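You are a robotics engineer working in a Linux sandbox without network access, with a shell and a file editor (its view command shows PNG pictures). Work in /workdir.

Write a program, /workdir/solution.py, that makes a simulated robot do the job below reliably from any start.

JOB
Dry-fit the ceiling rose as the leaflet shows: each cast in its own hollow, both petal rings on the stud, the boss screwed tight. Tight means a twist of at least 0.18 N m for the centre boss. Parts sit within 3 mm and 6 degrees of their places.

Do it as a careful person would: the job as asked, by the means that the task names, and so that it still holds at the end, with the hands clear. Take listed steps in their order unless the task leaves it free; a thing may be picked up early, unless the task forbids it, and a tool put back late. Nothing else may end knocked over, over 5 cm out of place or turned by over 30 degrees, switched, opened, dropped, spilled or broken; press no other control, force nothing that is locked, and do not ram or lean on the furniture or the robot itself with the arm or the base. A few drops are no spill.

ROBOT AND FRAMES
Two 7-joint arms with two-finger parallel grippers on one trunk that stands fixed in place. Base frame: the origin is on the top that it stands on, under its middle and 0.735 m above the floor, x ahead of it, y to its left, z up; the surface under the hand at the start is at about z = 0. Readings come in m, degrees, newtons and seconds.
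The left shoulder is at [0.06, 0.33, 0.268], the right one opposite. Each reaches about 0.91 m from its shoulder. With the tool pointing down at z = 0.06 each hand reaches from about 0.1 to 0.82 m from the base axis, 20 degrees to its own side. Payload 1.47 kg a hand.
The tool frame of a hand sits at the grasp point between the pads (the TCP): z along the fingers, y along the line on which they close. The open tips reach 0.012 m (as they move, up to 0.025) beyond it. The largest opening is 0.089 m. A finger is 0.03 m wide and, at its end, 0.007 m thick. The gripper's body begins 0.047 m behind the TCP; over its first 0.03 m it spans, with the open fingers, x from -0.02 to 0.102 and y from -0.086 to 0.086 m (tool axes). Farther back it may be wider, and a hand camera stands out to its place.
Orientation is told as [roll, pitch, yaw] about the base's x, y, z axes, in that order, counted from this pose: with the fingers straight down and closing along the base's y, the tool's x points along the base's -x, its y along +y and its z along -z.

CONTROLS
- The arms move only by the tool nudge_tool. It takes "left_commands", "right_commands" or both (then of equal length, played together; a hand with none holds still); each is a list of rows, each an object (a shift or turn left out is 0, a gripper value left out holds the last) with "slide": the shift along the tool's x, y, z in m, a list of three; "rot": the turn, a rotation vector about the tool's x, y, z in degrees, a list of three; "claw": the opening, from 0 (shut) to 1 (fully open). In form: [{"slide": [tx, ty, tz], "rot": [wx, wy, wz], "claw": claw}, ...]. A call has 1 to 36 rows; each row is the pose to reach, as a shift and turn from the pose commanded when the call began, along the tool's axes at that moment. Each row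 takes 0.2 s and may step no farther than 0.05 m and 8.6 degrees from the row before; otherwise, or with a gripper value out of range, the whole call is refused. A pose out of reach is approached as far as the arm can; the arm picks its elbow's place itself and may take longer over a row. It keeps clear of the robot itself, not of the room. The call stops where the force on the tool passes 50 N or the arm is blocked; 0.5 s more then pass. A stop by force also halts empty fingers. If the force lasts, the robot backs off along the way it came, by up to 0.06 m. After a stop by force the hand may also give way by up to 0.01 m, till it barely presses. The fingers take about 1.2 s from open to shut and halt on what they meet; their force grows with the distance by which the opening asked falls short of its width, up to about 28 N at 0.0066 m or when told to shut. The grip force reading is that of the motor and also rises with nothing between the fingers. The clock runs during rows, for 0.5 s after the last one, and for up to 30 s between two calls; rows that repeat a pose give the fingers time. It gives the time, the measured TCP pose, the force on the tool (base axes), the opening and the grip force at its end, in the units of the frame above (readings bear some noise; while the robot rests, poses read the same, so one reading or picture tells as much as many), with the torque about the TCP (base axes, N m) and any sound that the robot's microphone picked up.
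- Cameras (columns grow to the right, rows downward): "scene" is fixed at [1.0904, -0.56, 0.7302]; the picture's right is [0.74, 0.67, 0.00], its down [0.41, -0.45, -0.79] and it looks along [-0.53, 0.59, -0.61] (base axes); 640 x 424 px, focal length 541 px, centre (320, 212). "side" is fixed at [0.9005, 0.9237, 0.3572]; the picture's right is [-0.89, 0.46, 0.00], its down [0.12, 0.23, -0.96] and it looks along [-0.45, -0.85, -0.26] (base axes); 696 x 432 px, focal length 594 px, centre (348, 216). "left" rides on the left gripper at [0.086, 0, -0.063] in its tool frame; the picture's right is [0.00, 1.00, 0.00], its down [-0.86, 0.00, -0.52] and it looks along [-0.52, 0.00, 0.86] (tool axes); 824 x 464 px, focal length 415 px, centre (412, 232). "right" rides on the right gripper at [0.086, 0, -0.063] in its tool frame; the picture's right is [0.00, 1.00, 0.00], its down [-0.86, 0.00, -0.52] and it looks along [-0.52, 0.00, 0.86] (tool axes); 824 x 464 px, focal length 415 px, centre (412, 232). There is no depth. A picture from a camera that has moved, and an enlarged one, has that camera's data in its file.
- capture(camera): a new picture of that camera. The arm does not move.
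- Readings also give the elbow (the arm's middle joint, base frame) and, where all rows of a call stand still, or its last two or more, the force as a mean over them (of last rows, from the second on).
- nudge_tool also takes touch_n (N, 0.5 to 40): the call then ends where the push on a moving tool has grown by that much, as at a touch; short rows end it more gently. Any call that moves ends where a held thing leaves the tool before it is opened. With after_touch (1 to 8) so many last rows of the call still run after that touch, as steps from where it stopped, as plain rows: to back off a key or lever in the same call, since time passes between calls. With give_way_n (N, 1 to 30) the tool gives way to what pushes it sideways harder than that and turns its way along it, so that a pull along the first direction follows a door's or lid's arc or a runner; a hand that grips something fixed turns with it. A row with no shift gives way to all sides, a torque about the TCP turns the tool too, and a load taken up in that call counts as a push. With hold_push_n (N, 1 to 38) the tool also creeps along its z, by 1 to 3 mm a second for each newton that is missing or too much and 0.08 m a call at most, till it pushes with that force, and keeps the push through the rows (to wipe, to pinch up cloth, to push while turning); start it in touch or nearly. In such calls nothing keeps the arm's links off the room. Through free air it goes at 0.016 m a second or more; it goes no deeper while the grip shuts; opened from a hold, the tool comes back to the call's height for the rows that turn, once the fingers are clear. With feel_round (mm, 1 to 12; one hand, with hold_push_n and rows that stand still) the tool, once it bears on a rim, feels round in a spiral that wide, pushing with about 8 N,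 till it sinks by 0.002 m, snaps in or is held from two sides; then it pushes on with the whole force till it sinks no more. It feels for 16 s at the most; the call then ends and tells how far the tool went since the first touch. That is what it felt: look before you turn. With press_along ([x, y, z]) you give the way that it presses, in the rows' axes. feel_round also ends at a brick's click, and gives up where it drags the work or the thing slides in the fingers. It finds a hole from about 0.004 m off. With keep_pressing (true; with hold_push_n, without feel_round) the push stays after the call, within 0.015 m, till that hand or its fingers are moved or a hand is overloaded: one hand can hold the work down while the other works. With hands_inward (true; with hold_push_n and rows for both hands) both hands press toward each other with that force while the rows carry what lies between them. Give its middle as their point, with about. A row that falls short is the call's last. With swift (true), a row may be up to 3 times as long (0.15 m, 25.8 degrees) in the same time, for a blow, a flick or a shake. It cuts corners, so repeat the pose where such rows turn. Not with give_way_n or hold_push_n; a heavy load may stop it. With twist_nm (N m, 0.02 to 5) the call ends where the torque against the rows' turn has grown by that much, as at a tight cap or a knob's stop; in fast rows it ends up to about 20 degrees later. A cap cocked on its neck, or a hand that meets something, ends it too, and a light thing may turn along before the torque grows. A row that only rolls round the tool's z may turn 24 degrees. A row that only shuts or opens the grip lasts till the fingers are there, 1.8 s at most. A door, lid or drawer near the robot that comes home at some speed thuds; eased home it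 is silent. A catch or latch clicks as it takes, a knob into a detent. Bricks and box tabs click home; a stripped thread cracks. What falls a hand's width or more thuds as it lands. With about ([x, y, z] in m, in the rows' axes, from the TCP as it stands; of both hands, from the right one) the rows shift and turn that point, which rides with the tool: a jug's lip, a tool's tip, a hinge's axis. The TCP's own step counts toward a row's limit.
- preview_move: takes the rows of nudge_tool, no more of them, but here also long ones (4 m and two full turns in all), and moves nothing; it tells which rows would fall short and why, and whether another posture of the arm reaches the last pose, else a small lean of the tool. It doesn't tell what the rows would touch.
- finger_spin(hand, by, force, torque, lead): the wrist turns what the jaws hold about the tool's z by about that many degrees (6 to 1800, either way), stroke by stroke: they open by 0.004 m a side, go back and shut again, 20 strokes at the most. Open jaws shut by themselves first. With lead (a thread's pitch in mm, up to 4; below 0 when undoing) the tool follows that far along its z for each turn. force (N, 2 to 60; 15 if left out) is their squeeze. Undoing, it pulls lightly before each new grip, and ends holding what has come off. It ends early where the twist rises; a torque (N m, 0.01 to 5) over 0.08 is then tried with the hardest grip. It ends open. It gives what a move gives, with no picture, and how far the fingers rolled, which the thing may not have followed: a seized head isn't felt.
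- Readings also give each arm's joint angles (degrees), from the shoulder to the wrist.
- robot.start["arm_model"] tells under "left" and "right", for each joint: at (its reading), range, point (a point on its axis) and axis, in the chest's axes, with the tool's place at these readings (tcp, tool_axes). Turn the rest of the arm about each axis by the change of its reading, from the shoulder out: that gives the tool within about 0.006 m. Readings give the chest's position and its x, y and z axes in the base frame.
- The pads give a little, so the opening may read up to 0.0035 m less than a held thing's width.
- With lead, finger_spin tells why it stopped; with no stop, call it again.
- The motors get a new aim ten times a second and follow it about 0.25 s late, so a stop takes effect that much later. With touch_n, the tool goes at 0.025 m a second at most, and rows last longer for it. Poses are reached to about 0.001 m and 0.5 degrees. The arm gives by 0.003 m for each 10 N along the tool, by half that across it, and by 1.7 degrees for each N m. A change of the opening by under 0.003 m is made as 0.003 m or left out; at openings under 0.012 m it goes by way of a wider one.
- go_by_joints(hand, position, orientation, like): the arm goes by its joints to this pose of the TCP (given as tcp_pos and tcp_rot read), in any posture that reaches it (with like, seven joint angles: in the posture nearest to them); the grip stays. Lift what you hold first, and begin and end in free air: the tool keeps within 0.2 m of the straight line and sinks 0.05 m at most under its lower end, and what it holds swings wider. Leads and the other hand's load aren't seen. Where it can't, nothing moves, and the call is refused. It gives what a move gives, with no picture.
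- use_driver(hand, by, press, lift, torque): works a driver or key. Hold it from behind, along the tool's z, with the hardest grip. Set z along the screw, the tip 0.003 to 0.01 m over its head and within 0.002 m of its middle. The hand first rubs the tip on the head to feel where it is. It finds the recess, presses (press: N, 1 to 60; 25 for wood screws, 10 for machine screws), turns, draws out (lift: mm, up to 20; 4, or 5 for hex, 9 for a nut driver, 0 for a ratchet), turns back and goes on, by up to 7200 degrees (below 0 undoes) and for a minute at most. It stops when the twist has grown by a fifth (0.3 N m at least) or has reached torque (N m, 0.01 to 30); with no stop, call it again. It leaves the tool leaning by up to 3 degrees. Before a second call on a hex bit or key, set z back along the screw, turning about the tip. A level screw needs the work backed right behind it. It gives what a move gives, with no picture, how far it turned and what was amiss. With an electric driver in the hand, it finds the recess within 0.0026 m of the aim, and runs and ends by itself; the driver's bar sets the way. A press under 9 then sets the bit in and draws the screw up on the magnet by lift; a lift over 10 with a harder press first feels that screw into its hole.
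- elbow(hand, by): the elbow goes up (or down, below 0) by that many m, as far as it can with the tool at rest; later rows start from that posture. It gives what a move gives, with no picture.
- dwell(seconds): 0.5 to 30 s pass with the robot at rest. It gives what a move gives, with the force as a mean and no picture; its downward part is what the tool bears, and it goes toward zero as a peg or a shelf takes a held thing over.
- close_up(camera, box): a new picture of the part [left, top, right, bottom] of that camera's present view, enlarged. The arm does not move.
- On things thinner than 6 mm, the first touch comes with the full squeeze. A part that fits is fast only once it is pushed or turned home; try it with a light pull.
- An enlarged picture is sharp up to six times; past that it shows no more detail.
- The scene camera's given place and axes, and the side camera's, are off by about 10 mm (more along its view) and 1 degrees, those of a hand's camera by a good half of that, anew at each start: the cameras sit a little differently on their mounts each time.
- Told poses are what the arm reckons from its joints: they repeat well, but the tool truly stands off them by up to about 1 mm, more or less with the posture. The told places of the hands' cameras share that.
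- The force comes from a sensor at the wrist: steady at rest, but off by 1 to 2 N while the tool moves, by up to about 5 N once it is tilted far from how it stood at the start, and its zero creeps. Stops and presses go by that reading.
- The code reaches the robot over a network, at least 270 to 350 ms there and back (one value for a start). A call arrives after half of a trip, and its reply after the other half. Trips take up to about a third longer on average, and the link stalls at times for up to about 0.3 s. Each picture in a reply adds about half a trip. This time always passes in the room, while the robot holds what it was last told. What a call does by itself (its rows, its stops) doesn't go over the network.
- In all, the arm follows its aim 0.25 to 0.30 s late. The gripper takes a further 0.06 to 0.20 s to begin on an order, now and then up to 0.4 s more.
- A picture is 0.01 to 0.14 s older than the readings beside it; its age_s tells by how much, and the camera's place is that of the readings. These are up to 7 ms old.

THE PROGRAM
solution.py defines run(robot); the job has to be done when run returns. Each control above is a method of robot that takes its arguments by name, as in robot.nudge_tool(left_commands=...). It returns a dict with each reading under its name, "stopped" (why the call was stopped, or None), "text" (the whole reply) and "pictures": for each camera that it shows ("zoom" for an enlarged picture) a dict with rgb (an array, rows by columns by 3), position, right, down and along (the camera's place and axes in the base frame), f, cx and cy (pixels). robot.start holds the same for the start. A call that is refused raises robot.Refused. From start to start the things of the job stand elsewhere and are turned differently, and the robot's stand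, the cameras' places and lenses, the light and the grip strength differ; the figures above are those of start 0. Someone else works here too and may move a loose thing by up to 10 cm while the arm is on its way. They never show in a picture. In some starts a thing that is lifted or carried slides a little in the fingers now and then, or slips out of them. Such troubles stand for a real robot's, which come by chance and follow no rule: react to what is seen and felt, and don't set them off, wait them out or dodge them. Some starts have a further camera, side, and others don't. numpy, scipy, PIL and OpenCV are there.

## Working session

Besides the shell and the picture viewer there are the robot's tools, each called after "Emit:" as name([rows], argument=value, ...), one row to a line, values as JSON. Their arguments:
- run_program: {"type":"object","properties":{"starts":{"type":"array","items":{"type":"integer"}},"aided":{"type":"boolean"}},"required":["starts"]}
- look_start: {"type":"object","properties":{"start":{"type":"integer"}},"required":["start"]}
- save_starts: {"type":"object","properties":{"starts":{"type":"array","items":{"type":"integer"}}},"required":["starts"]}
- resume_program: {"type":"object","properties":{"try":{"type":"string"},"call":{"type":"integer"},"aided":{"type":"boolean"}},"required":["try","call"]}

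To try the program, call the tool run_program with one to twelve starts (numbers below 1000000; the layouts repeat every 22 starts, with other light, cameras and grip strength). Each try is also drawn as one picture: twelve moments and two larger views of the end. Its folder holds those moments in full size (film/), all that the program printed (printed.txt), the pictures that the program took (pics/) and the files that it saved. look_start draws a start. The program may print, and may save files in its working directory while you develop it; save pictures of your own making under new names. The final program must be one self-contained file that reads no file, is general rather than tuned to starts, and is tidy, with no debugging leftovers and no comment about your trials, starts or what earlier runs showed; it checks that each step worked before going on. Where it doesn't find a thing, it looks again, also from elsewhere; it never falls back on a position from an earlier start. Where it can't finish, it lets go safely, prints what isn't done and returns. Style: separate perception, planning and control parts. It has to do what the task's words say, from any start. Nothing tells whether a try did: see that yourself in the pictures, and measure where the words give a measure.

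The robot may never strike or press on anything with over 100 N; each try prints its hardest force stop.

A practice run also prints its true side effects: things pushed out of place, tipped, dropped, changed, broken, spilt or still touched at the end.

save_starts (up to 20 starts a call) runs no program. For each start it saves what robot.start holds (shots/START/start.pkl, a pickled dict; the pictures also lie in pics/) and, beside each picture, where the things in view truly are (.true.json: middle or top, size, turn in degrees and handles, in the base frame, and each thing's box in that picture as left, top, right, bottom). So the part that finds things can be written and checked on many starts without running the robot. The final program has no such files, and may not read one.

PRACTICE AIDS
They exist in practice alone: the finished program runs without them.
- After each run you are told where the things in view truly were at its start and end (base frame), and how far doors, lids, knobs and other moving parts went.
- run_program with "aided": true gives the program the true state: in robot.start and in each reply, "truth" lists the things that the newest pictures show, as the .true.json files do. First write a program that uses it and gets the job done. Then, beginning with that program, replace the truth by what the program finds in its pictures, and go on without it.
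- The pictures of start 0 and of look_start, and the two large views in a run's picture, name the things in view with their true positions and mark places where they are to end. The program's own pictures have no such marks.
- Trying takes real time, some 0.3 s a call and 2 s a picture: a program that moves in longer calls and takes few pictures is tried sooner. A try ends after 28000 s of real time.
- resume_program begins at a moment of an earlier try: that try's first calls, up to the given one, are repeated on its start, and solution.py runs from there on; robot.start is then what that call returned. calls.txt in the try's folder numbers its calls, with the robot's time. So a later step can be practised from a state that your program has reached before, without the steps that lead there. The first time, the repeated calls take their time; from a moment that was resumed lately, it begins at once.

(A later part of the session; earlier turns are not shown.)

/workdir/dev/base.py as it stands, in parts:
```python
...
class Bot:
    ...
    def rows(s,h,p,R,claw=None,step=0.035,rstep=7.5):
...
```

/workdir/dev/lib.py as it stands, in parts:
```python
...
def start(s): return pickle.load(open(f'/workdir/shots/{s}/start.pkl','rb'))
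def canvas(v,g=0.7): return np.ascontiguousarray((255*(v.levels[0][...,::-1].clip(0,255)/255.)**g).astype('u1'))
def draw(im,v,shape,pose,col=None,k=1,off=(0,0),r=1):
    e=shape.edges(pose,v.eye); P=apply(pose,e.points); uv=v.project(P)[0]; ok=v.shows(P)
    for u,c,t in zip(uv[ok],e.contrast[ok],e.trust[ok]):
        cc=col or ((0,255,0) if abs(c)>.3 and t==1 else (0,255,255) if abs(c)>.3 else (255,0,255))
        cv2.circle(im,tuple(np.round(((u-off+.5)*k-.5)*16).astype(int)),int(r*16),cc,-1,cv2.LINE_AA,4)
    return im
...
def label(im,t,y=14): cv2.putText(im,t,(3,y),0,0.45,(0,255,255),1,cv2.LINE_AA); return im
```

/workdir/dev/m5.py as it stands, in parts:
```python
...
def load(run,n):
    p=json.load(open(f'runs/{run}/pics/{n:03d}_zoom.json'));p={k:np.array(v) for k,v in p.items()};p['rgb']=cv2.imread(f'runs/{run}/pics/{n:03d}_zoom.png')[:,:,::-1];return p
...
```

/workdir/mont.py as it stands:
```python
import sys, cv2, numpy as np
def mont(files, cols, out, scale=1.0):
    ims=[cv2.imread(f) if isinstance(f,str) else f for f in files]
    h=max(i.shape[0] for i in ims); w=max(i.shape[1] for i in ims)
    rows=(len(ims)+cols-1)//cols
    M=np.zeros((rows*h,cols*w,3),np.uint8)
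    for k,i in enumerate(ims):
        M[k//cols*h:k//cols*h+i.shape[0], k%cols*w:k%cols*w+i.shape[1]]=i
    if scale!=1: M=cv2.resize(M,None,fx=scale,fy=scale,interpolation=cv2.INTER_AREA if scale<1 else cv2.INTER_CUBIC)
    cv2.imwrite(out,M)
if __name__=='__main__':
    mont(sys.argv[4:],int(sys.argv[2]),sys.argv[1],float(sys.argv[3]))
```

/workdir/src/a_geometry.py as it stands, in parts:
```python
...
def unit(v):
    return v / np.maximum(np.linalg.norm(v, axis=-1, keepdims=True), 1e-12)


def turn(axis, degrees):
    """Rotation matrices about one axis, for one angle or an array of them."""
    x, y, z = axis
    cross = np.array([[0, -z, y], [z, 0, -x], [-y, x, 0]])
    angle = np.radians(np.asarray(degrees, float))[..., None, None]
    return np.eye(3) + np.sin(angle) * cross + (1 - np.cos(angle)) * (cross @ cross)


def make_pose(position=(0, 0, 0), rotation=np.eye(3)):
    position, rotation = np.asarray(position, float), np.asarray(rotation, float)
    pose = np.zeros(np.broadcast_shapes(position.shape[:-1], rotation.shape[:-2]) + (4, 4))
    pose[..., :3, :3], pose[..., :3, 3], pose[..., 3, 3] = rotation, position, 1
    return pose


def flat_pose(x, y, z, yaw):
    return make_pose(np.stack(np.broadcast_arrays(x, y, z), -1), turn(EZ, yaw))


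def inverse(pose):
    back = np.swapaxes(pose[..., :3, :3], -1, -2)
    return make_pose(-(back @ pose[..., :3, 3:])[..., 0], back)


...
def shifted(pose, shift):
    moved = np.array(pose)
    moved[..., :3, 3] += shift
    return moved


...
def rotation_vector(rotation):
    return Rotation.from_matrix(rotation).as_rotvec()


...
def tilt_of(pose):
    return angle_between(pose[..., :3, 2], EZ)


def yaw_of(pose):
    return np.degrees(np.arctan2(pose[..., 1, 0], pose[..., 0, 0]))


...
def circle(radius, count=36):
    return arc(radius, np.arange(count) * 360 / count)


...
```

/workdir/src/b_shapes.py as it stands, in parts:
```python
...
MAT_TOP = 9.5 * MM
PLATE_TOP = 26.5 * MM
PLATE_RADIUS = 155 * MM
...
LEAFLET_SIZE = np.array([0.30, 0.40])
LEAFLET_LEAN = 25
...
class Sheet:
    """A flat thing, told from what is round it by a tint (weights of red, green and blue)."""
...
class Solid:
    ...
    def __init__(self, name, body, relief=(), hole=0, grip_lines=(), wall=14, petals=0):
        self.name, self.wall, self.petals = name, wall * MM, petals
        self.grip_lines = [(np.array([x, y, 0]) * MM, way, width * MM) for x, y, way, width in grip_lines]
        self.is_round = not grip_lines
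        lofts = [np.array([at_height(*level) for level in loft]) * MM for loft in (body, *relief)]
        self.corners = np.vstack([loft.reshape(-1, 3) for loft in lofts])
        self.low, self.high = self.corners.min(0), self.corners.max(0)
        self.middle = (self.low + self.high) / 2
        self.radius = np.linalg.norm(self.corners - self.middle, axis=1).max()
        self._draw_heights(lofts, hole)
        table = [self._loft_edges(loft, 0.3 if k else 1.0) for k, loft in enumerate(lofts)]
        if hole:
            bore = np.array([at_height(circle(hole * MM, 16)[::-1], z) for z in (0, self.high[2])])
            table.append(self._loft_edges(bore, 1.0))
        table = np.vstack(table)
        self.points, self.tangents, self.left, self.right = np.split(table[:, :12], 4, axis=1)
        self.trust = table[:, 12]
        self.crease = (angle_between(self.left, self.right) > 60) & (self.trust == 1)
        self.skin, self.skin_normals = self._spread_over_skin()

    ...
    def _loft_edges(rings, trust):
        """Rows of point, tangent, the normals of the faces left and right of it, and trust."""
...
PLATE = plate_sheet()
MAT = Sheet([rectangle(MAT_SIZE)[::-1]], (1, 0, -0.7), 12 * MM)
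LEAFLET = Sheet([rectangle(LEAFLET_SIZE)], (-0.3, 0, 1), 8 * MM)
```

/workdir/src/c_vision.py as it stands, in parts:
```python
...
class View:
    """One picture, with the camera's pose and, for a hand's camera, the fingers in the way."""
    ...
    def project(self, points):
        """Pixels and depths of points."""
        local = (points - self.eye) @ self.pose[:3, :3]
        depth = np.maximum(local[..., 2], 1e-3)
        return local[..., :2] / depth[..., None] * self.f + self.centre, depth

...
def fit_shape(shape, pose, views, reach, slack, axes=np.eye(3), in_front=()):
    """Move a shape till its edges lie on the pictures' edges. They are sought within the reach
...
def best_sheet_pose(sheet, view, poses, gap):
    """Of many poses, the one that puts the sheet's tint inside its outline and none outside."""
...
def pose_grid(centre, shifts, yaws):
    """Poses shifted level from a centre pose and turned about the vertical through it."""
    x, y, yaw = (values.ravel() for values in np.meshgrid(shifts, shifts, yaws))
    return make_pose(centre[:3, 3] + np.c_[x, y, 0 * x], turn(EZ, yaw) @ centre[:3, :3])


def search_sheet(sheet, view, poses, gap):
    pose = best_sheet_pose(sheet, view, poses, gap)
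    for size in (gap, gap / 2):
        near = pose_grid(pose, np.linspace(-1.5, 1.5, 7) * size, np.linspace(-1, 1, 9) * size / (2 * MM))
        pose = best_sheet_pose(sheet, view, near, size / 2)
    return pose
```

View /workdir/view/a.png

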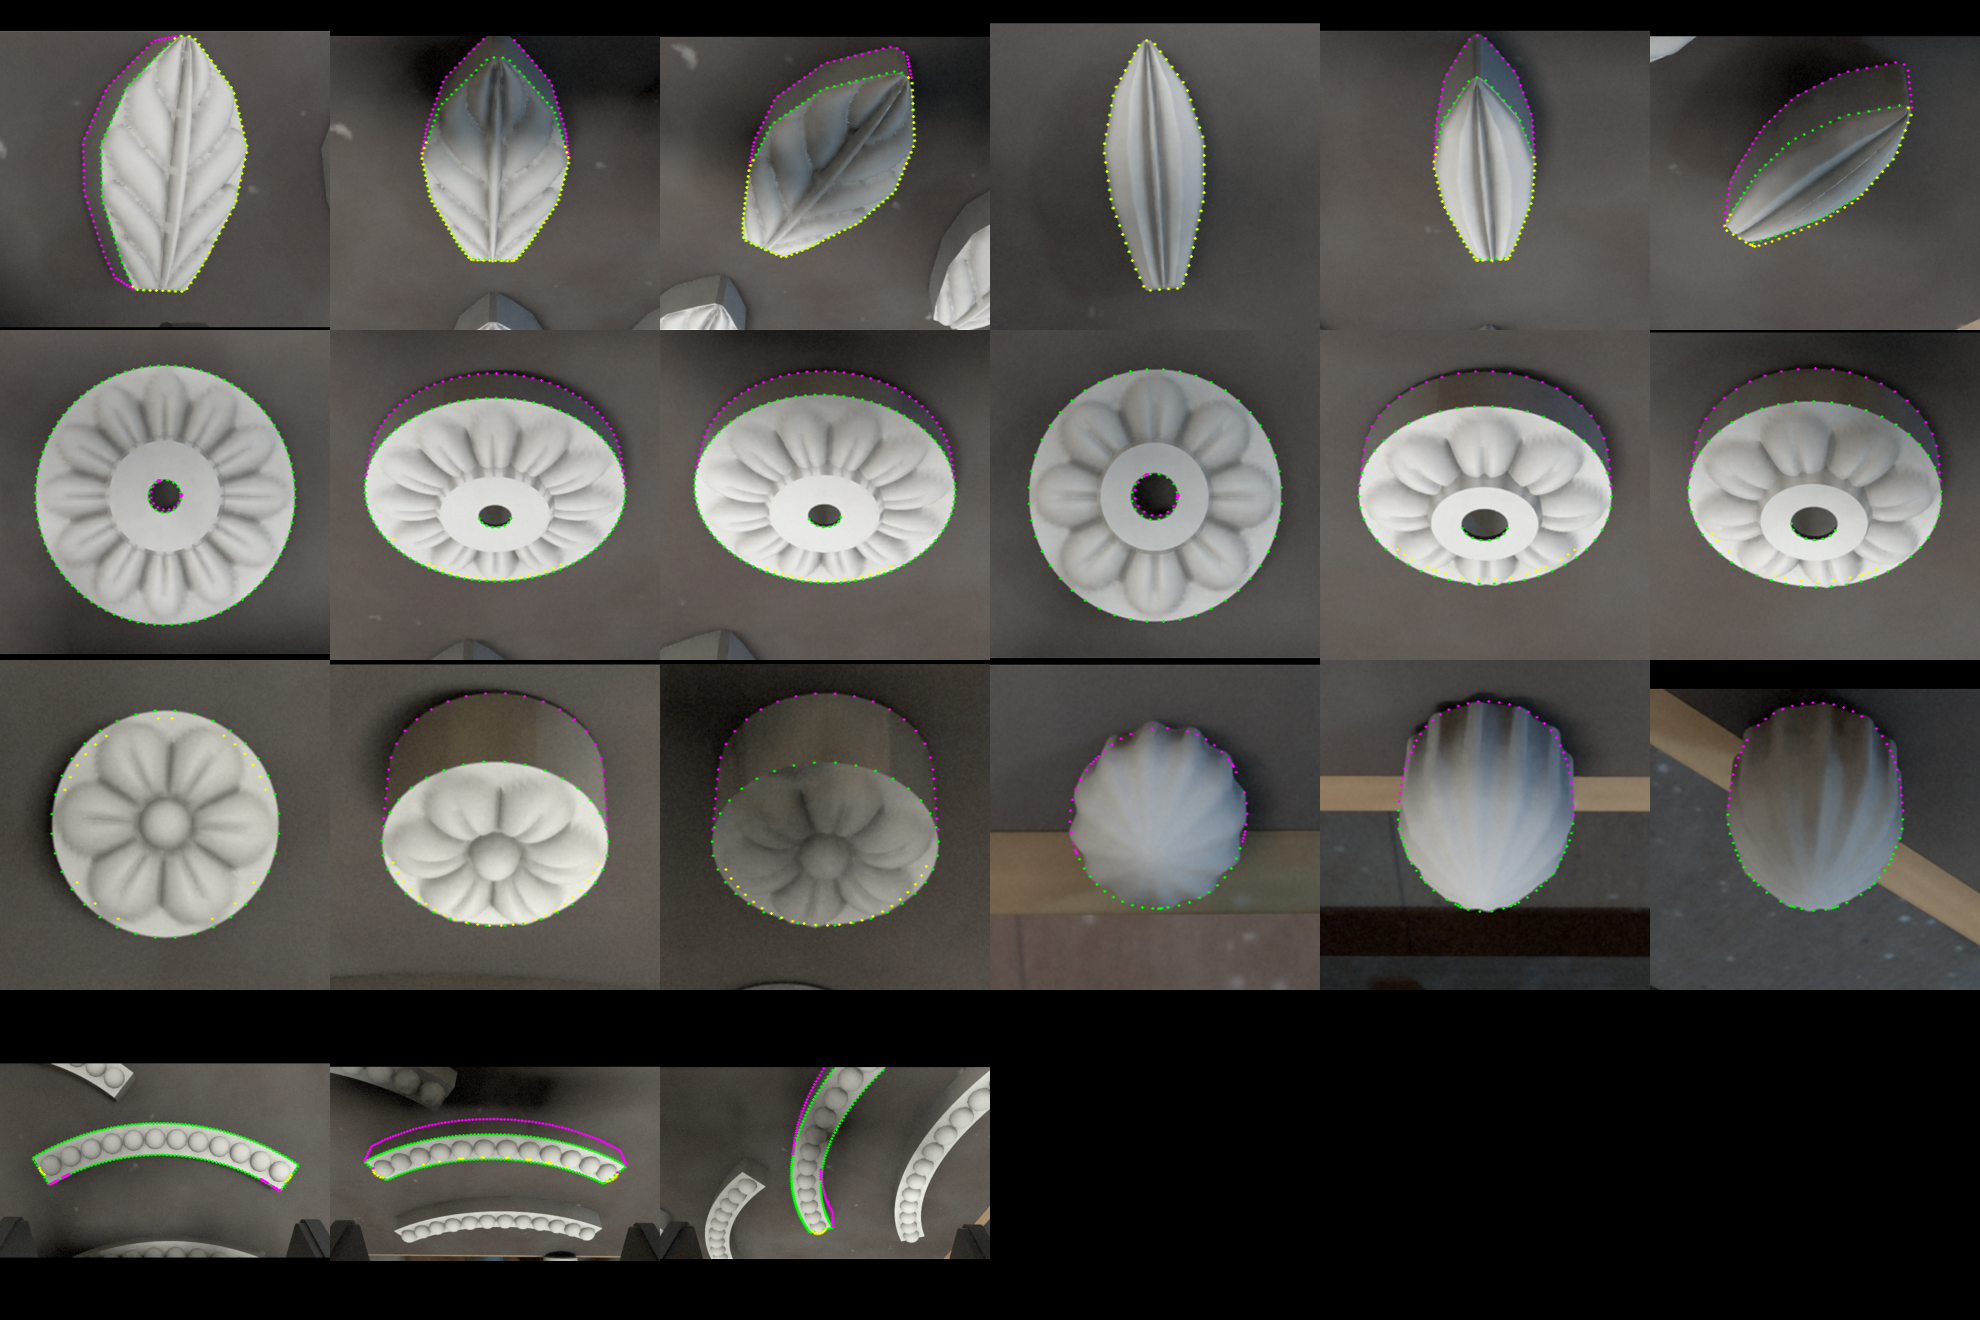

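```bash
cd /workdir && python3 - <<'EOF'
import re
s=open('src/b_shapes.py').read()
s=s.replace("""        table = [self._loft_edges(loft, 0.3 if k else 1.0) for k, loft in enumerate(lofts)]
""","""        table = [self._loft_edges(loft, 0.3 if k else 1.0) for k, loft in enumerate(lofts)]
        table[1:] = [rows[rows[:, 2] > rows[0, 2] + 0.5 * MM] for rows in table[1:]]
""")
open('src/b_shapes.py','w').write(s)
EOF
cat > dev/t2.py <<'EOF'
exec(open('/workdir/dev/lib.py').read())
def find_plate(view, centre=(0.5,0), span=0.42):
    poses=pose_grid(flat_pose(*centre,PLATE_TOP,0),np.arange(-span,span,0.014),[0,45])
    pose=best_sheet_pose(Sheet([circle(PLATE_RADIUS,60)],PLATE.tint,1),view,poses[::2],12*MM)
    pose=search_sheet(PLATE,view,pose_grid(pose,np.linspace(-18,18,10)*MM,np.arange(0,90,4)),5*MM)
    return fit_shape(PLATE,pose,[view],4*MM,(20,20,20,2,2,5))
ims=[]
for s in range(24):
    d=start(s); v=View(d['pictures']['scene']); t=time.time()
    f=find_plate(v); t1=time.time()
    # level the camera on the plate
    P=f.pose; level=flat_pose(P[0,3],P[1,3],PLATE_TOP,yaw_of(P))
    v.pose=level@inverse(P)@v.pose
    mat=search_sheet(MAT,v,pose_grid(shifted(level,(0,0,MAT_TOP-PLATE_TOP)),np.linspace(-.048,.048,9),np.arange(0,180,3)),10*MM)
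    fm=fit_shape(MAT,mat,[v],8*MM,(20,20,1,.3,.3,3)); t2=time.time()
    mat=fm.pose
    if mat[:3,0]@mat[:3,3]<0: mat=mat@flat_pose(0,0,0,180)
    stand=make_pose((0,0,0),turn(EY,90-LEAFLET_LEAN))@make_pose((-LEAFLET_SIZE[0]/2,0,0))
    foot=mat@flat_pose(-0.24,0,-MAT_TOP,0)
    lf=search_sheet(LEAFLET,v,pose_grid(foot@stand,np.linspace(-.12,.12,25),np.arange(-18,19,3)),10*MM)
    fl=fit_shape(LEAFLET,lf,[v],8*MM,(20,20,2,1,1,3))
    rel=inverse(mat)@fl.pose@inverse(stand)
    print(s,P[:3,3],'%.1f tilt %.1f sc %.2f'%(yaw_of(P),tilt_of(P),f.score),'| mat',(inverse(mat)@level)[:2,3],'%.1f %.2f'%(yaw_of(mat),fm.score),'| lf',rel[:3,3],'%.1f %.2f'%(yaw_of(rel),fl.score),'%.1f %.1f %.1f'%(t1-t,t2-t1,time.time()-t2))
    im=canvas(v); draw(im,v,PLATE,level,r=.6); draw(im,v,MAT,mat,(0,0,255)); draw(im,v,LEAFLET,fl.pose,(255,0,0)); ims.append(label(im,str(s)))
mont(ims[:12],3,'view/a.png'); mont(ims[12:],3,'view/b.png')
EOF
python3 dev/t2.py
```

```text
0 [0.4714 0.0379 0.038 ] 0.3 tilt 0.8 sc 0.86 | mat [-0.0137  0.0015] 0.6 0.91 | lf [-0.2151 -0.0668 -0.005 ] -1.3 0.76 0.1 0.2 0.2
1 [ 0.4978 -0.0484  0.0106] -0.4 tilt 0.8 sc 0.94 | mat [-0.0112  0.0008] -0.3 0.84 | lf [-0.2138  0.0222 -0.0085] -2.1 0.55 0.1 0.2 0.2
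2 [ 0.4855 -0.041   0.0384] -0.2 tilt 1.0 sc 0.90 | mat [-0.0141 -0.0015] -0.3 0.91 | lf [-0.2369  0.0265 -0.001 ] -4.4 0.50 0.1 0.2 0.2
3 [ 0.4859 -0.057   0.0461] -0.5 tilt 0.5 sc 0.86 | mat [-0.0135 -0.0027] -0.6 0.93 | lf [-0.2132  0.0633 -0.0006] -2.2 0.79 0.1 0.2 0.2
4 [ 0.5029 -0.1688  0.0441] 0.8 tilt 0.9 sc 0.95 | mat [-0.0101 -0.0007] 0.7 0.93 | lf [-0.2339  0.1124 -0.0114] 0.1 0.65 0.1 0.2 0.2
5 [ 0.4953 -0.0543  0.0484] -0.1 tilt 0.4 sc 0.88 | mat [-0.0142 -0.001 ] -0.3 0.89 | lf [-0.2393  0.0261 -0.006 ] -0.4 0.77 0.1 0.2 0.2
6 [ 0.5171 -0.1949  0.0337] 44.2 tilt 0.7 sc 0.86 | mat [-0.0121  0.0016] 44.5 0.83 | lf [-0.2467 -0.0758 -0.0005] -4.7 0.75 0.1 0.2 0.2
7 [ 0.5108 -0.0541  0.0267] 0.0 tilt 1.4 sc 0.87 | mat [-0.0108 -0.    ] -0.1 0.90 | lf [-0.2294  0.0283 -0.0089] 2.7 0.23 0.1 0.2 0.2
8 [ 0.476  -0.0096  0.0433] 0.1 tilt 0.6 sc 0.90 | mat [-0.0114  0.001 ] -0.1 0.88 | lf [-0.2091  0.0619 -0.0111] -1.0 0.60 0.1 0.2 0.2
9 [ 0.481  -0.1586  0.0533] 1.1 tilt 1.2 sc 0.88 | mat [-0.013  -0.0003] 1.3 0.88 | lf [-0.2309  0.1024 -0.0005] 3.9 0.69 0.1 0.2 0.2
10 [ 0.4783 -0.0362  0.0348] -0.3 tilt 0.2 sc 0.86 | mat [-0.0119 -0.001 ] -0.5 0.90 | lf [-0.2193  0.0823  0.001 ] 5.3 0.81 0.1 0.2 0.2
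11 [ 0.5262 -0.1864  0.031 ] 44.9 tilt 0.9 sc 0.92 | mat [-0.0137  0.0022] 45.0 0.89 | lf [-0.2358 -0.1173 -0.0065] -1.4 0.73 0.1 0.2 0.2
12 [ 0.4733 -0.0551  0.0312] -1.1 tilt 0.2 sc 0.85 | mat [-0.0108 -0.0026] -1.3 0.91 | lf [-0.2193  0.0663 -0.0007] 4.8 0.60 0.1 0.2 0.2
13 [ 0.4748 -0.0627  0.0414] -0.4 tilt 0.7 sc 0.92 | mat [-0.0116 -0.0029] -0.5 0.92 | lf [-0.2095  0.0774 -0.0029] 2.8 0.71 0.1 0.2 0.2
14 [ 0.5024 -0.0462  0.0245] 88.7 tilt 0.4 sc 0.91 | mat [-0.0145  0.0025] -1.1 0.91 | lf [-0.2226  0.049  -0.0062] -5.4 0.66 0.1 0.2 0.2
15 [ 0.4937 -0.0557  0.045 ] -0.6 tilt 0.4 sc 0.94 | mat [-0.0116  0.0003] -0.4 0.94 | lf [-0.2388  0.0391 -0.0084] 5.1 0.48 0.1 0.2 0.2
16 [ 0.5041 -0.0598  0.046 ] 0.4 tilt 1.0 sc 0.83 | mat [-0.0137 -0.0035] 0.3 0.89 | lf [-0.2235  0.0277 -0.0023] -3.5 0.82 0.1 0.2 0.2
17 [ 0.4814 -0.0649  0.0279] -0.4 tilt 0.3 sc 0.92 | mat [-0.0129 -0.0011] -0.5 0.88 | lf [-0.237   0.0686 -0.003 ] 3.7 0.60 0.1 0.2 0.2
18 [ 0.4815 -0.0502  0.041 ] 0.2 tilt 0.1 sc 0.81 | mat [-0.0136 -0.0024] 0.1 0.88 | lf [-0.2259  0.0653 -0.0076] 2.3 0.50 0.1 0.2 0.2
19 [ 0.5082 -0.0711  0.0343] -0.2 tilt 1.4 sc 0.91 | mat [-0.0132 -0.0004] -0.3 0.91 | lf [-0.2244  0.0286 -0.003 ] -5.0 0.67 0.1 0.2 0.2
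20 [ 0.5405 -0.1766  0.0163] 44.9 tilt 0.8 sc 0.94 | mat [-0.0116 -0.0003] 45.1 0.91 | lf [-0.2507 -0.0576  0.0004] 0.1 0.76 0.1 0.2 0.2
21 [ 0.4925 -0.0767  0.0405] -0.8 tilt 0.8 sc 0.91 | mat [-0.0095 -0.0002] -0.7 0.81 | lf [-0.2414  0.0597 -0.0088] -2.4 0.57 0.1 0.2 0.2
22 [0.4826 0.0224 0.0078] 0.4 tilt 0.2 sc 0.87 | mat [-0.0135 -0.0023] 0.3 0.88 | lf [-0.2132 -0.0485 -0.003 ] 0.2 0.72 0.1 0.2 0.2
23 [ 0.468  -0.0696  0.0266] -0.0 tilt 1.5 sc 0.83 | mat [-0.0142  0.001 ] 0.2 0.82 | lf [-0.2122  0.0172 -0.0034] -1.6 0.69 0.1 0.2 0.2
```

View /workdir/view/a.png

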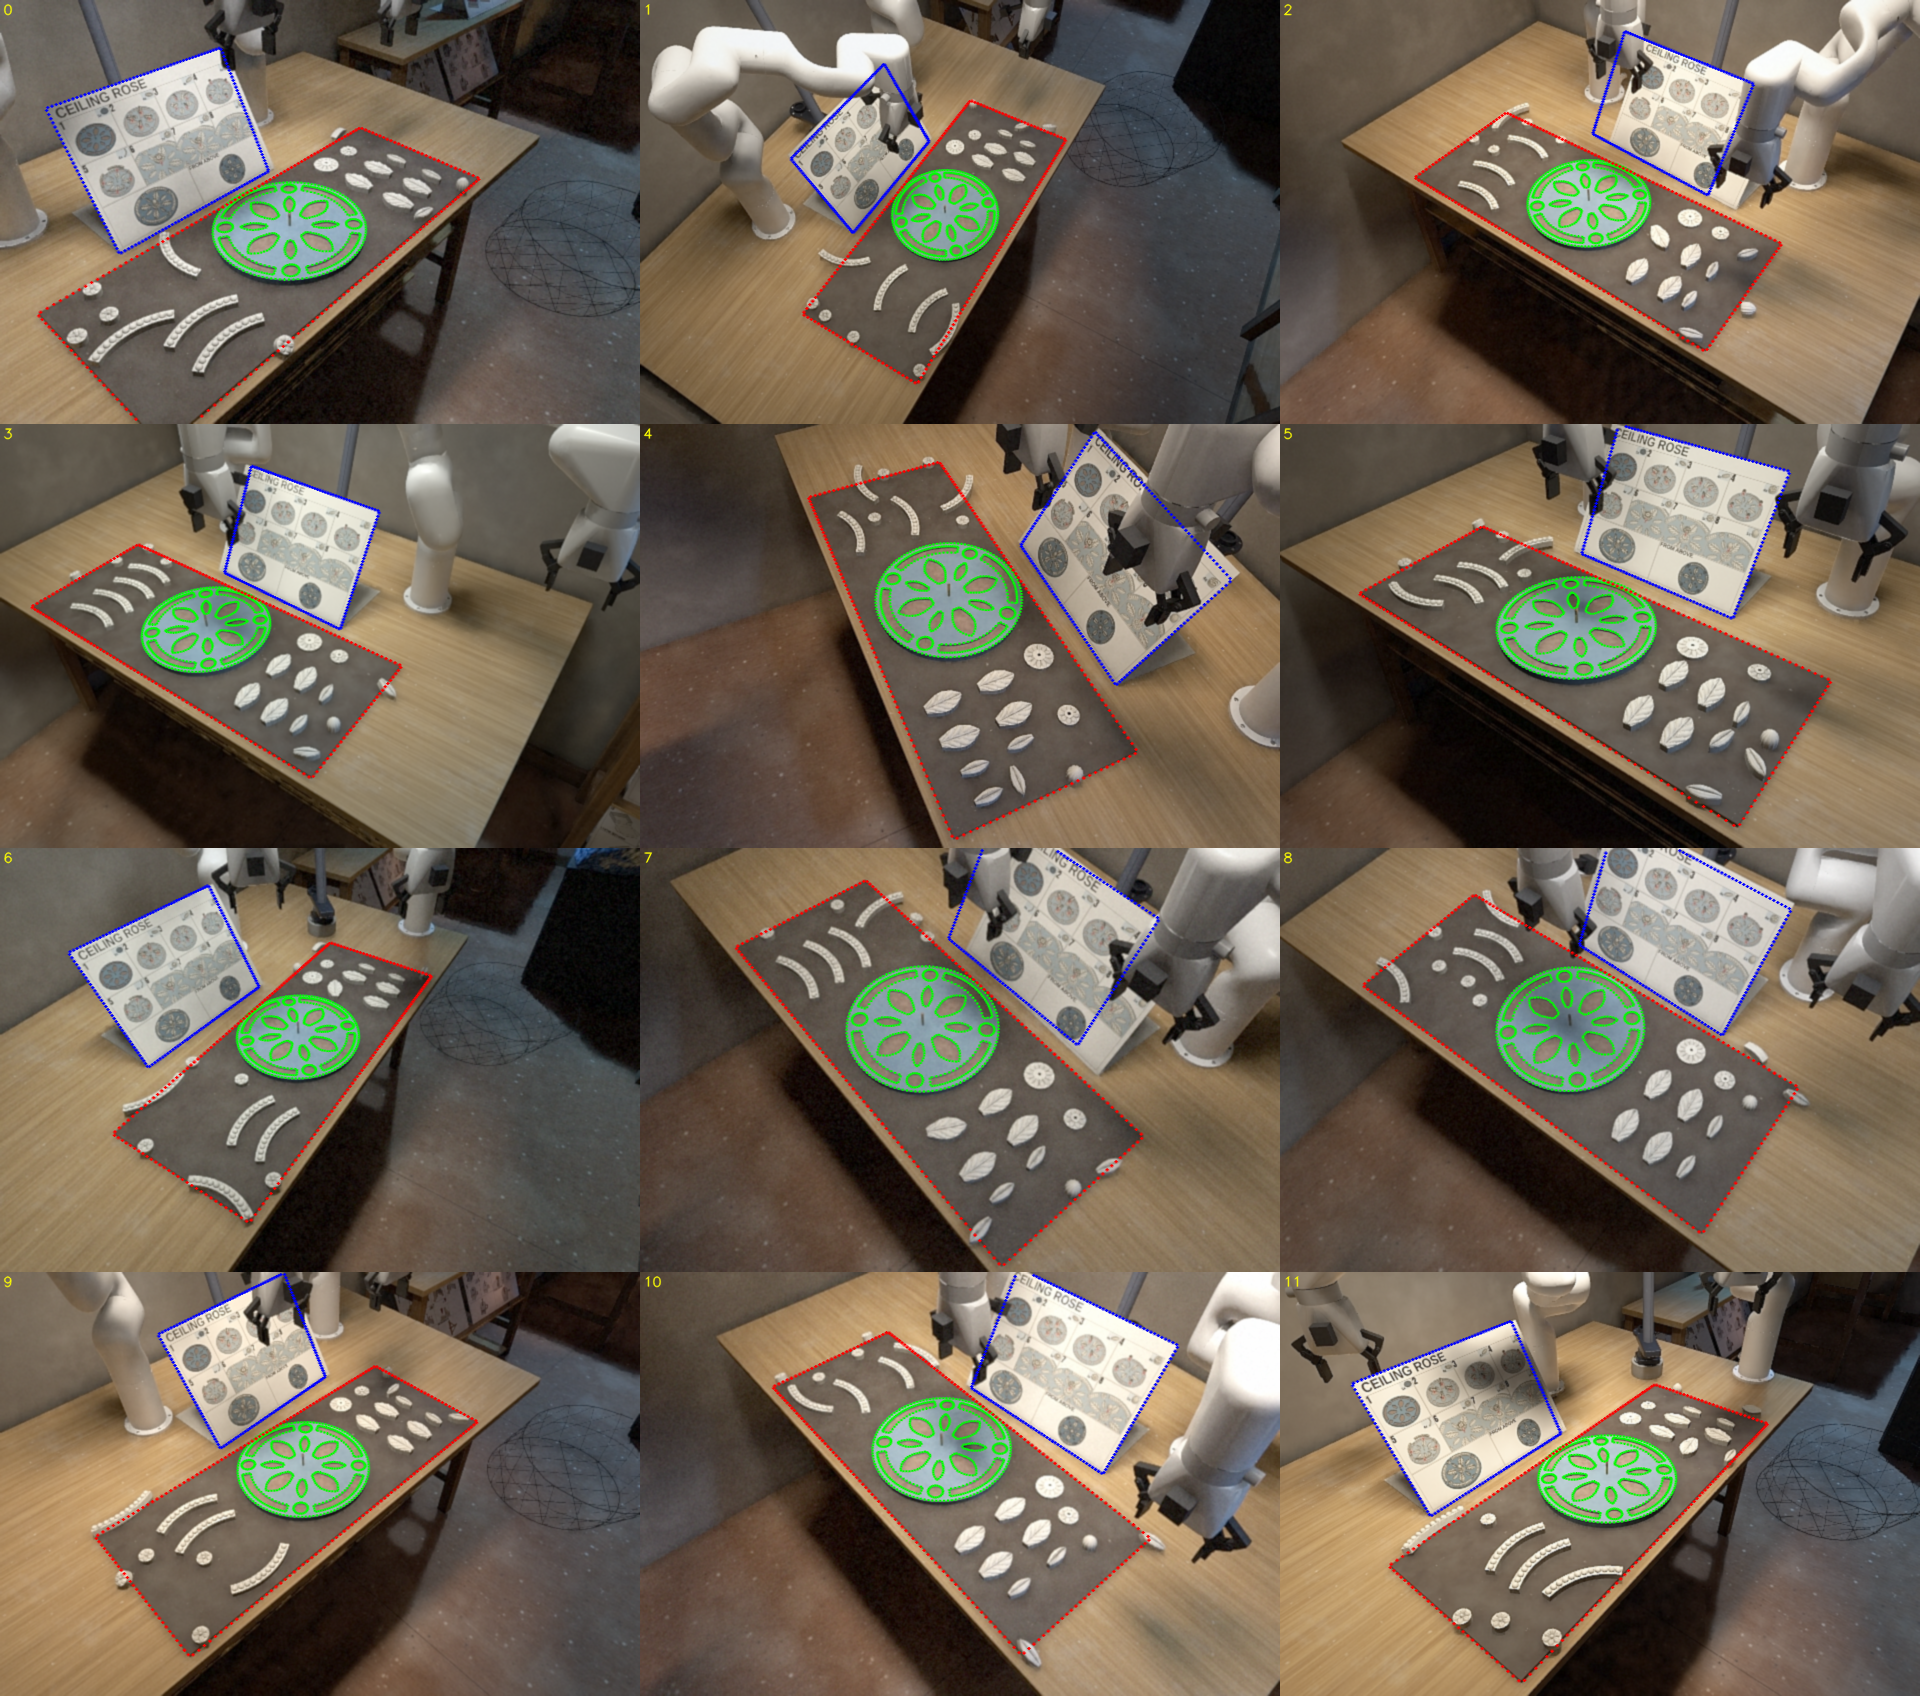

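```bash
cd /workdir && cat > src/f_kinematics.py <<'EOF'


# ======================================================================================
# Planning: the arms' geometry
# ======================================================================================

SIDE = {"left": -1, "right": 1}
LINK_OFFSETS = np.array([[0, 0, 0], [0, 0, 0], [0, 0, 0.293], [0.0525, 0, 0], [-0.0775, 0, 0.3426],
                         [0, 0, 0], [-0.076, 0, 0.0969], [0, 0, 0.1498]])
JOINT_LOW = np.array([-170, -112, -170, 31, -170, -90, -168])
JOINT_HIGH = np.array([170, 112, 170, 176, 170, 172, 168])
TOOL_DOWN = np.diag([-1.0, 1, -1])

# Rods (link, one end, other end, radius at each end) that together cover an arm.
ARM_RODS = [
    (0, (0, -0.01, 0), (0, 0.03, 0), 0.068, 0.068),
    (1, (0, 0.075, 0), (0, 0.055, 0.09), 0.062, 0.050),
    (1, (0, 0.055, 0.09), (0, 0, 0.19), 0.050, 0.050),
    (2, (0, 0, -0.10), (0.0525, 0, 0), 0.050, 0.056),
    (3, (0, 0.06, 0), (-0.0775, 0.03, 0.10), 0.054, 0.048),
    (3, (-0.0775, 0.03, 0.10), (-0.0775, 0, 0.19), 0.048, 0.044),
    (4, (0, 0, -0.15), (0, 0.045, -0.05), 0.044, 0.044),
    (4, (0, 0.045, -0.05), (0, 0.045, 0), 0.044, 0.046),
    (5, (0, 0, 0), (-0.076, 0, 0), 0.048, 0.050),
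    (5, (-0.076, 0, 0), (-0.076, 0, 0.10), 0.048, 0.046),
]


def rod_balls(start, end, first_radius, last_radius):
    count = 2 + int(np.linalg.norm(np.subtract(end, start)) / 0.04)
    return np.linspace((*start, first_radius), (*end, last_radius), count)


ARM_BALLS = np.vstack([np.insert(rod_balls(*rod), 4, link, axis=1) for link, *rod in ARM_RODS])


def shoulder(hand):
    return np.array([0.06, -0.33 * SIDE[hand], 0.268])


def arm_frames(hand, joints):
    """The tool's pose, and the origin, axes and joint axis of each link, for stacks of joints."""
    origin = np.broadcast_to(shoulder(hand), joints.shape[:-1] + (3,))
    rotation = np.broadcast_to(np.eye(3), joints.shape[:-1] + (3, 3))
    origins, rotations, axes = [], [], []
    for k in range(7):
        axis = EY if k % 2 else EZ * SIDE[hand]
        origin = origin + rotation @ LINK_OFFSETS[k]
        rotation = rotation @ turn(axis, joints[..., k])
        origins.append(origin)
        rotations.append(rotation)
        axes.append(rotation @ axis)
    tool = make_pose(origin + rotation @ LINK_OFFSETS[7], rotation @ np.diag([-1.0, -1, 1]))
    return tool, np.stack(origins, -2), np.stack(rotations, -3), np.stack(axes, -2)


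def tool_pose(hand, joints):
    return arm_frames(hand, joints)[0]


def arm_balls(hand, joints):
    """Centres of the balls that cover the arm."""
    _, origins, rotations, _ = arm_frames(hand, joints)
    link = ARM_BALLS[:, 4].astype(int)
    return origins[..., link, :] + (rotations[..., link, :, :] @ ARM_BALLS[:, :3, None])[..., 0]


def solve_joints(hand, poses, swivel=0, near=None):
    """Joints for a stack of tool poses, elbow up, and which of them are within the limits.
    The third joint is held at the swivel, or where the joints to start from have it."""
    side = SIDE[hand]
    to_wrist = poses[:, :3, 3] - 0.2467 * poses[:, :3, 2] - shoulder(hand)
    if near is None:
        heading = np.degrees(np.arctan2(to_wrist[:, 1], to_wrist[:, 0]))
        facing = yaw_of(make_pose(rotation=turn(unit(np.cross(poses[:, :3, 2], -EZ) + 1e-12 * EX), 0) @ poses[:, :3, :3]))
        joints = np.tile([0.0, 20, swivel, 90, 0, 70, 0], (len(poses), 1))
        joints[:, 0], joints[:, 6] = side * heading - swivel, side * (heading - facing)
    else:
        joints = np.array(np.broadcast_to(near, (len(poses), 7)))
    busy = np.flatnonzero(np.linalg.norm(to_wrist, axis=1) < 0.73)
    solved = np.zeros(len(poses), bool)
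    for _ in range(40):
        if not len(busy):
            break
        tool, origins, _, axes = arm_frames(hand, joints[busy])
        error = np.c_[poses[busy, :3, 3] - tool[:, :3, 3],
                      0.3 * rotation_vector(poses[busy, :3, :3] @ np.swapaxes(tool[:, :3, :3], 1, 2))]
        slope = np.concatenate([np.cross(axes, tool[:, None, :3, 3] - origins), 0.3 * axes], -1)
        slope[:, 2] = 0
        step = (slope @ np.linalg.solve(np.swapaxes(slope, 1, 2) @ slope + 1e-4 * np.eye(6), error[..., None]))[..., 0]
        joints[busy] += np.degrees(step) * np.minimum(1, 0.5 / (np.abs(step).max(1, keepdims=True) + 1e-9))
        joints[busy, 3] = joints[busy, 3].clip(27, 180)
        solved[busy] = np.abs(error).max(1) < 1e-4
        busy = busy[~solved[busy]]
    if near is None:
        joints[:, ::2] = (joints[:, ::2] + 180) % 360 - 180
    return joints, solved & np.all((joints > JOINT_LOW) & (joints < JOINT_HIGH), 1)
EOF
python3 - <<'EOF'
s=open('/workdir/src/f_kinematics.py').read()
s=s.replace("""        facing = yaw_of(make_pose(rotation=turn(unit(np.cross(poses[:, :3, 2], -EZ) + 1e-12 * EX), 0) @ poses[:, :3, :3]))
""","""        facing = np.degrees(np.arctan2(poses[:, 1, 0] + poses[:, 0, 1], poses[:, 0, 0] - poses[:, 1, 1]))
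""")
open('/workdir/src/f_kinematics.py','w').write(s)
EOF
cat > dev/t3.py <<'EOF'
exec(open('/workdir/dev/lib.py').read())
def balls(im,v,st,k=1):
    for h in HANDS:
        q=np.array(st[h+'_joint angles']); B=arm_balls(h,q); uv,d=v.project(B)
        for u,dd,b in zip(uv,d,ARM_BALLS):
            if dd>0.1: cv2.circle(im,tuple(np.round(u*k).astype(int)),int(b[3]*v.f/dd*k),[(0,0,255),(0,255,0),(255,0,0),(0,255,255),(255,0,255),(255,255,0)][int(b[4])],1)
    return im
if __name__=='__main__':
    S=pickle.load(open('runs/006_start0/shots.pkl','rb'))
    ims=[]
    for p in S:
        if p['name'] in('armS','armD'):
            v=View(p); ims.append(balls(canvas(v),v,p['state']))
    for s in (1,2,9,11):
        d=start(s); v=View(d['pictures']['scene']); ims.append(balls(canvas(v),v,d))
    mont(ims,2,'view/a.png',1.3)
    rng=np.random.default_rng(0); q=rng.uniform([-60,-20,0,50,-30,30,-160],[60,50,0,140,30,110,160],(2000,7))
    for h in HANDS:
        t=time.time(); j,ok=solve_joints(h,tool_pose(h,q)); print(ok.mean(),(abs(j-q).max(1)<1)[ok].mean(),time.time()-t)
EOF
python3 dev/t3.py
```

```text
1.0 1.0 0.03830265998840332
1.0 1.0 0.037413835525512695
```

View /workdir/view/a.png

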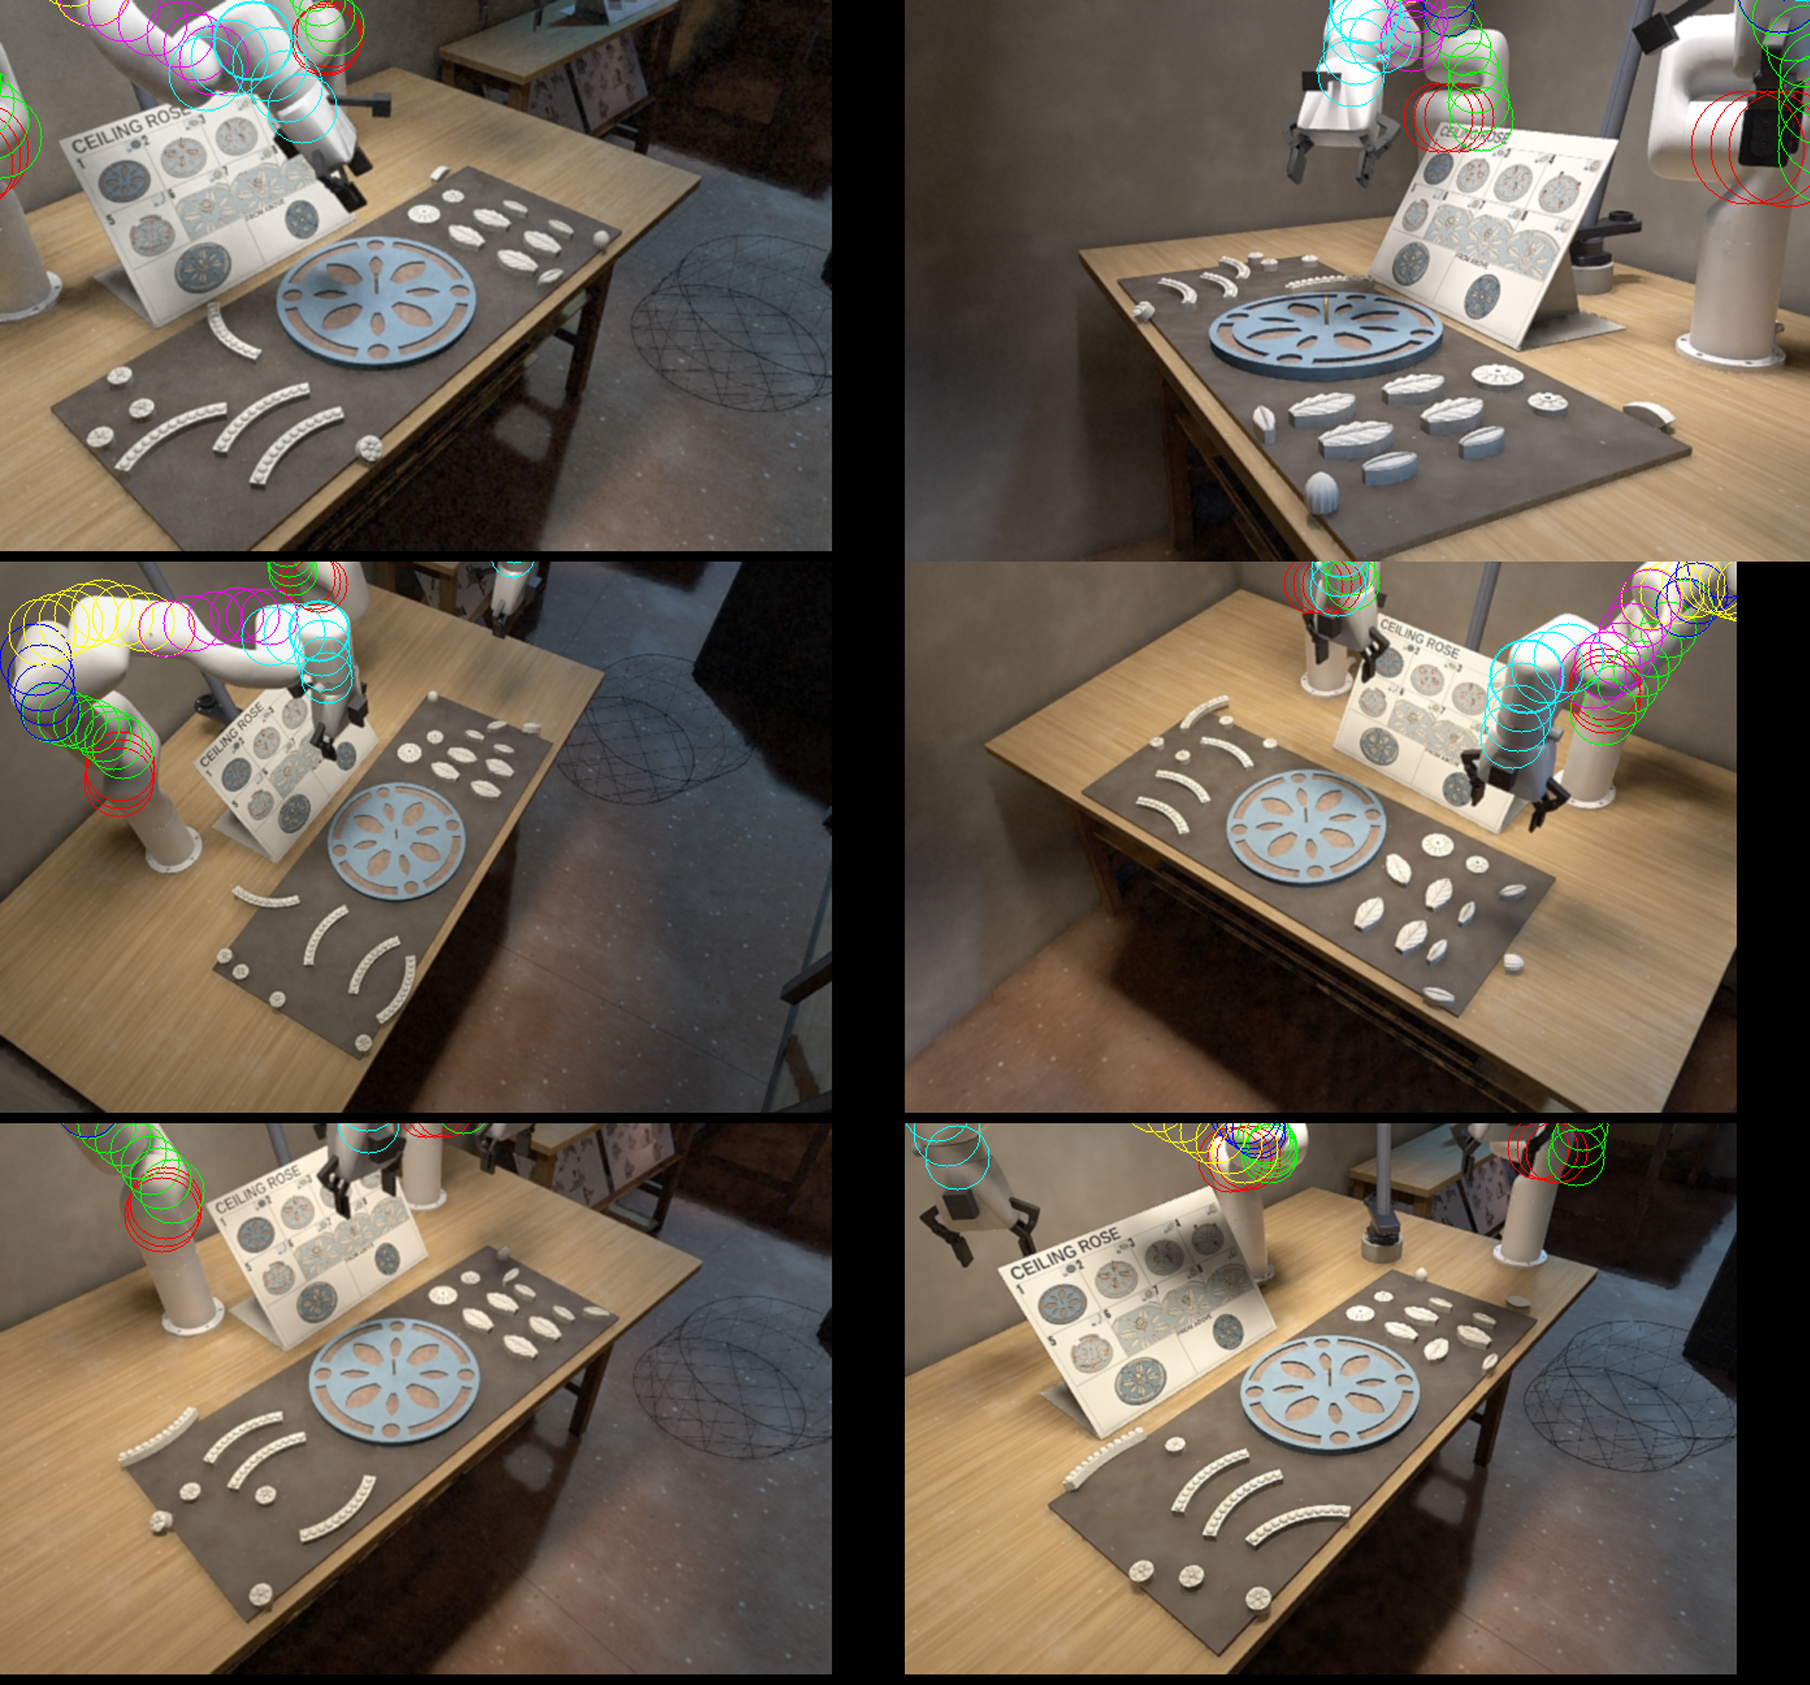

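```bash
cd /workdir && cat > solution.py <<'EOF'
exec(open('/workdir/dev/lib.py').read())
def run(robot):
    st=robot.start; shots=[]
    def go(h,q):
        nonlocal st
        T=tool_pose(h,np.array(q,float))
        try:
            st=robot.go_by_joints(hand=h,position=T[:3,3].tolist(),orientation=Rotation.from_matrix(T[:3,:3]@TOOL_DOWN).as_euler('xyz',degrees=True).tolist(),like=[float(x) for x in q])
            print(h,np.round(q),st['stopped'],st[h+'_joint angles'])
        except robot.Refused as e: print('refused',h,q,e)
    def cap(c,n):
        p=dict(robot.capture(camera=c)['pictures'][c]); p['name']=n; p['cam']=c; p['state']={k:v for k,v in st.items() if k not in('pictures','arm_model')}; shots.append(p)
    for h in HANDS: go(h,[0,0,0,70,0,90,0])
    for h,o in (('right','left'),('left','right')):
        s=SIDE[h]
        go(h,[0,0,0,70,0,90,0]); go(h,[0,0,0,45,0,40,0]); go(h,[0,0,0,35,0,20,0])
        eye=np.array([0.42,0.22*s,0.60]); al=unit(np.array([0.1,-0.33*s,0.6])-eye)
        best=None
        for roll in (90,-90):
            r=unit(np.cross(al,EZ)); C=turn(al,roll)@np.c_[r,np.cross(al,r),al]
            M=make_pose((.086,0,-.063),np.c_[[0,1,0],[-.8557,0,-.5176],[-.5176,0,.8557]])
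            T=make_pose(eye,C)@inverse(M)
            for q0 in ([0,0,0,90,90,90,0],[0,0,0,90,-90,90,0]):
                q,ok=solve_joints(o,T[None],near=np.array(q0,float)); print(q.round(),ok)
                if ok[0] and (best is None or abs(q[0,4:]).sum()<abs(best[4:]).sum()): best=q[0]
        go(o,[0,0,0,70,0,90,0]); go(o,best)
        az=s*np.degrees(np.arctan2(eye[1]+0.33*s,eye[0]-.06))
        for a in (az,az-45,az-90,az-135,az-180):
            go(h,[a,0,0,35,0,20,0]); cap(o,h+'%d'%(a-az))
        go(h,[az-90,0,0,35,0,20,0]); go(h,[0,0,0,35,0,20,0]); go(h,[0,0,0,45,0,40,0])
    pickle.dump(shots,open('shots.pkl','wb'))
EOF
```

```text
(no output)
```

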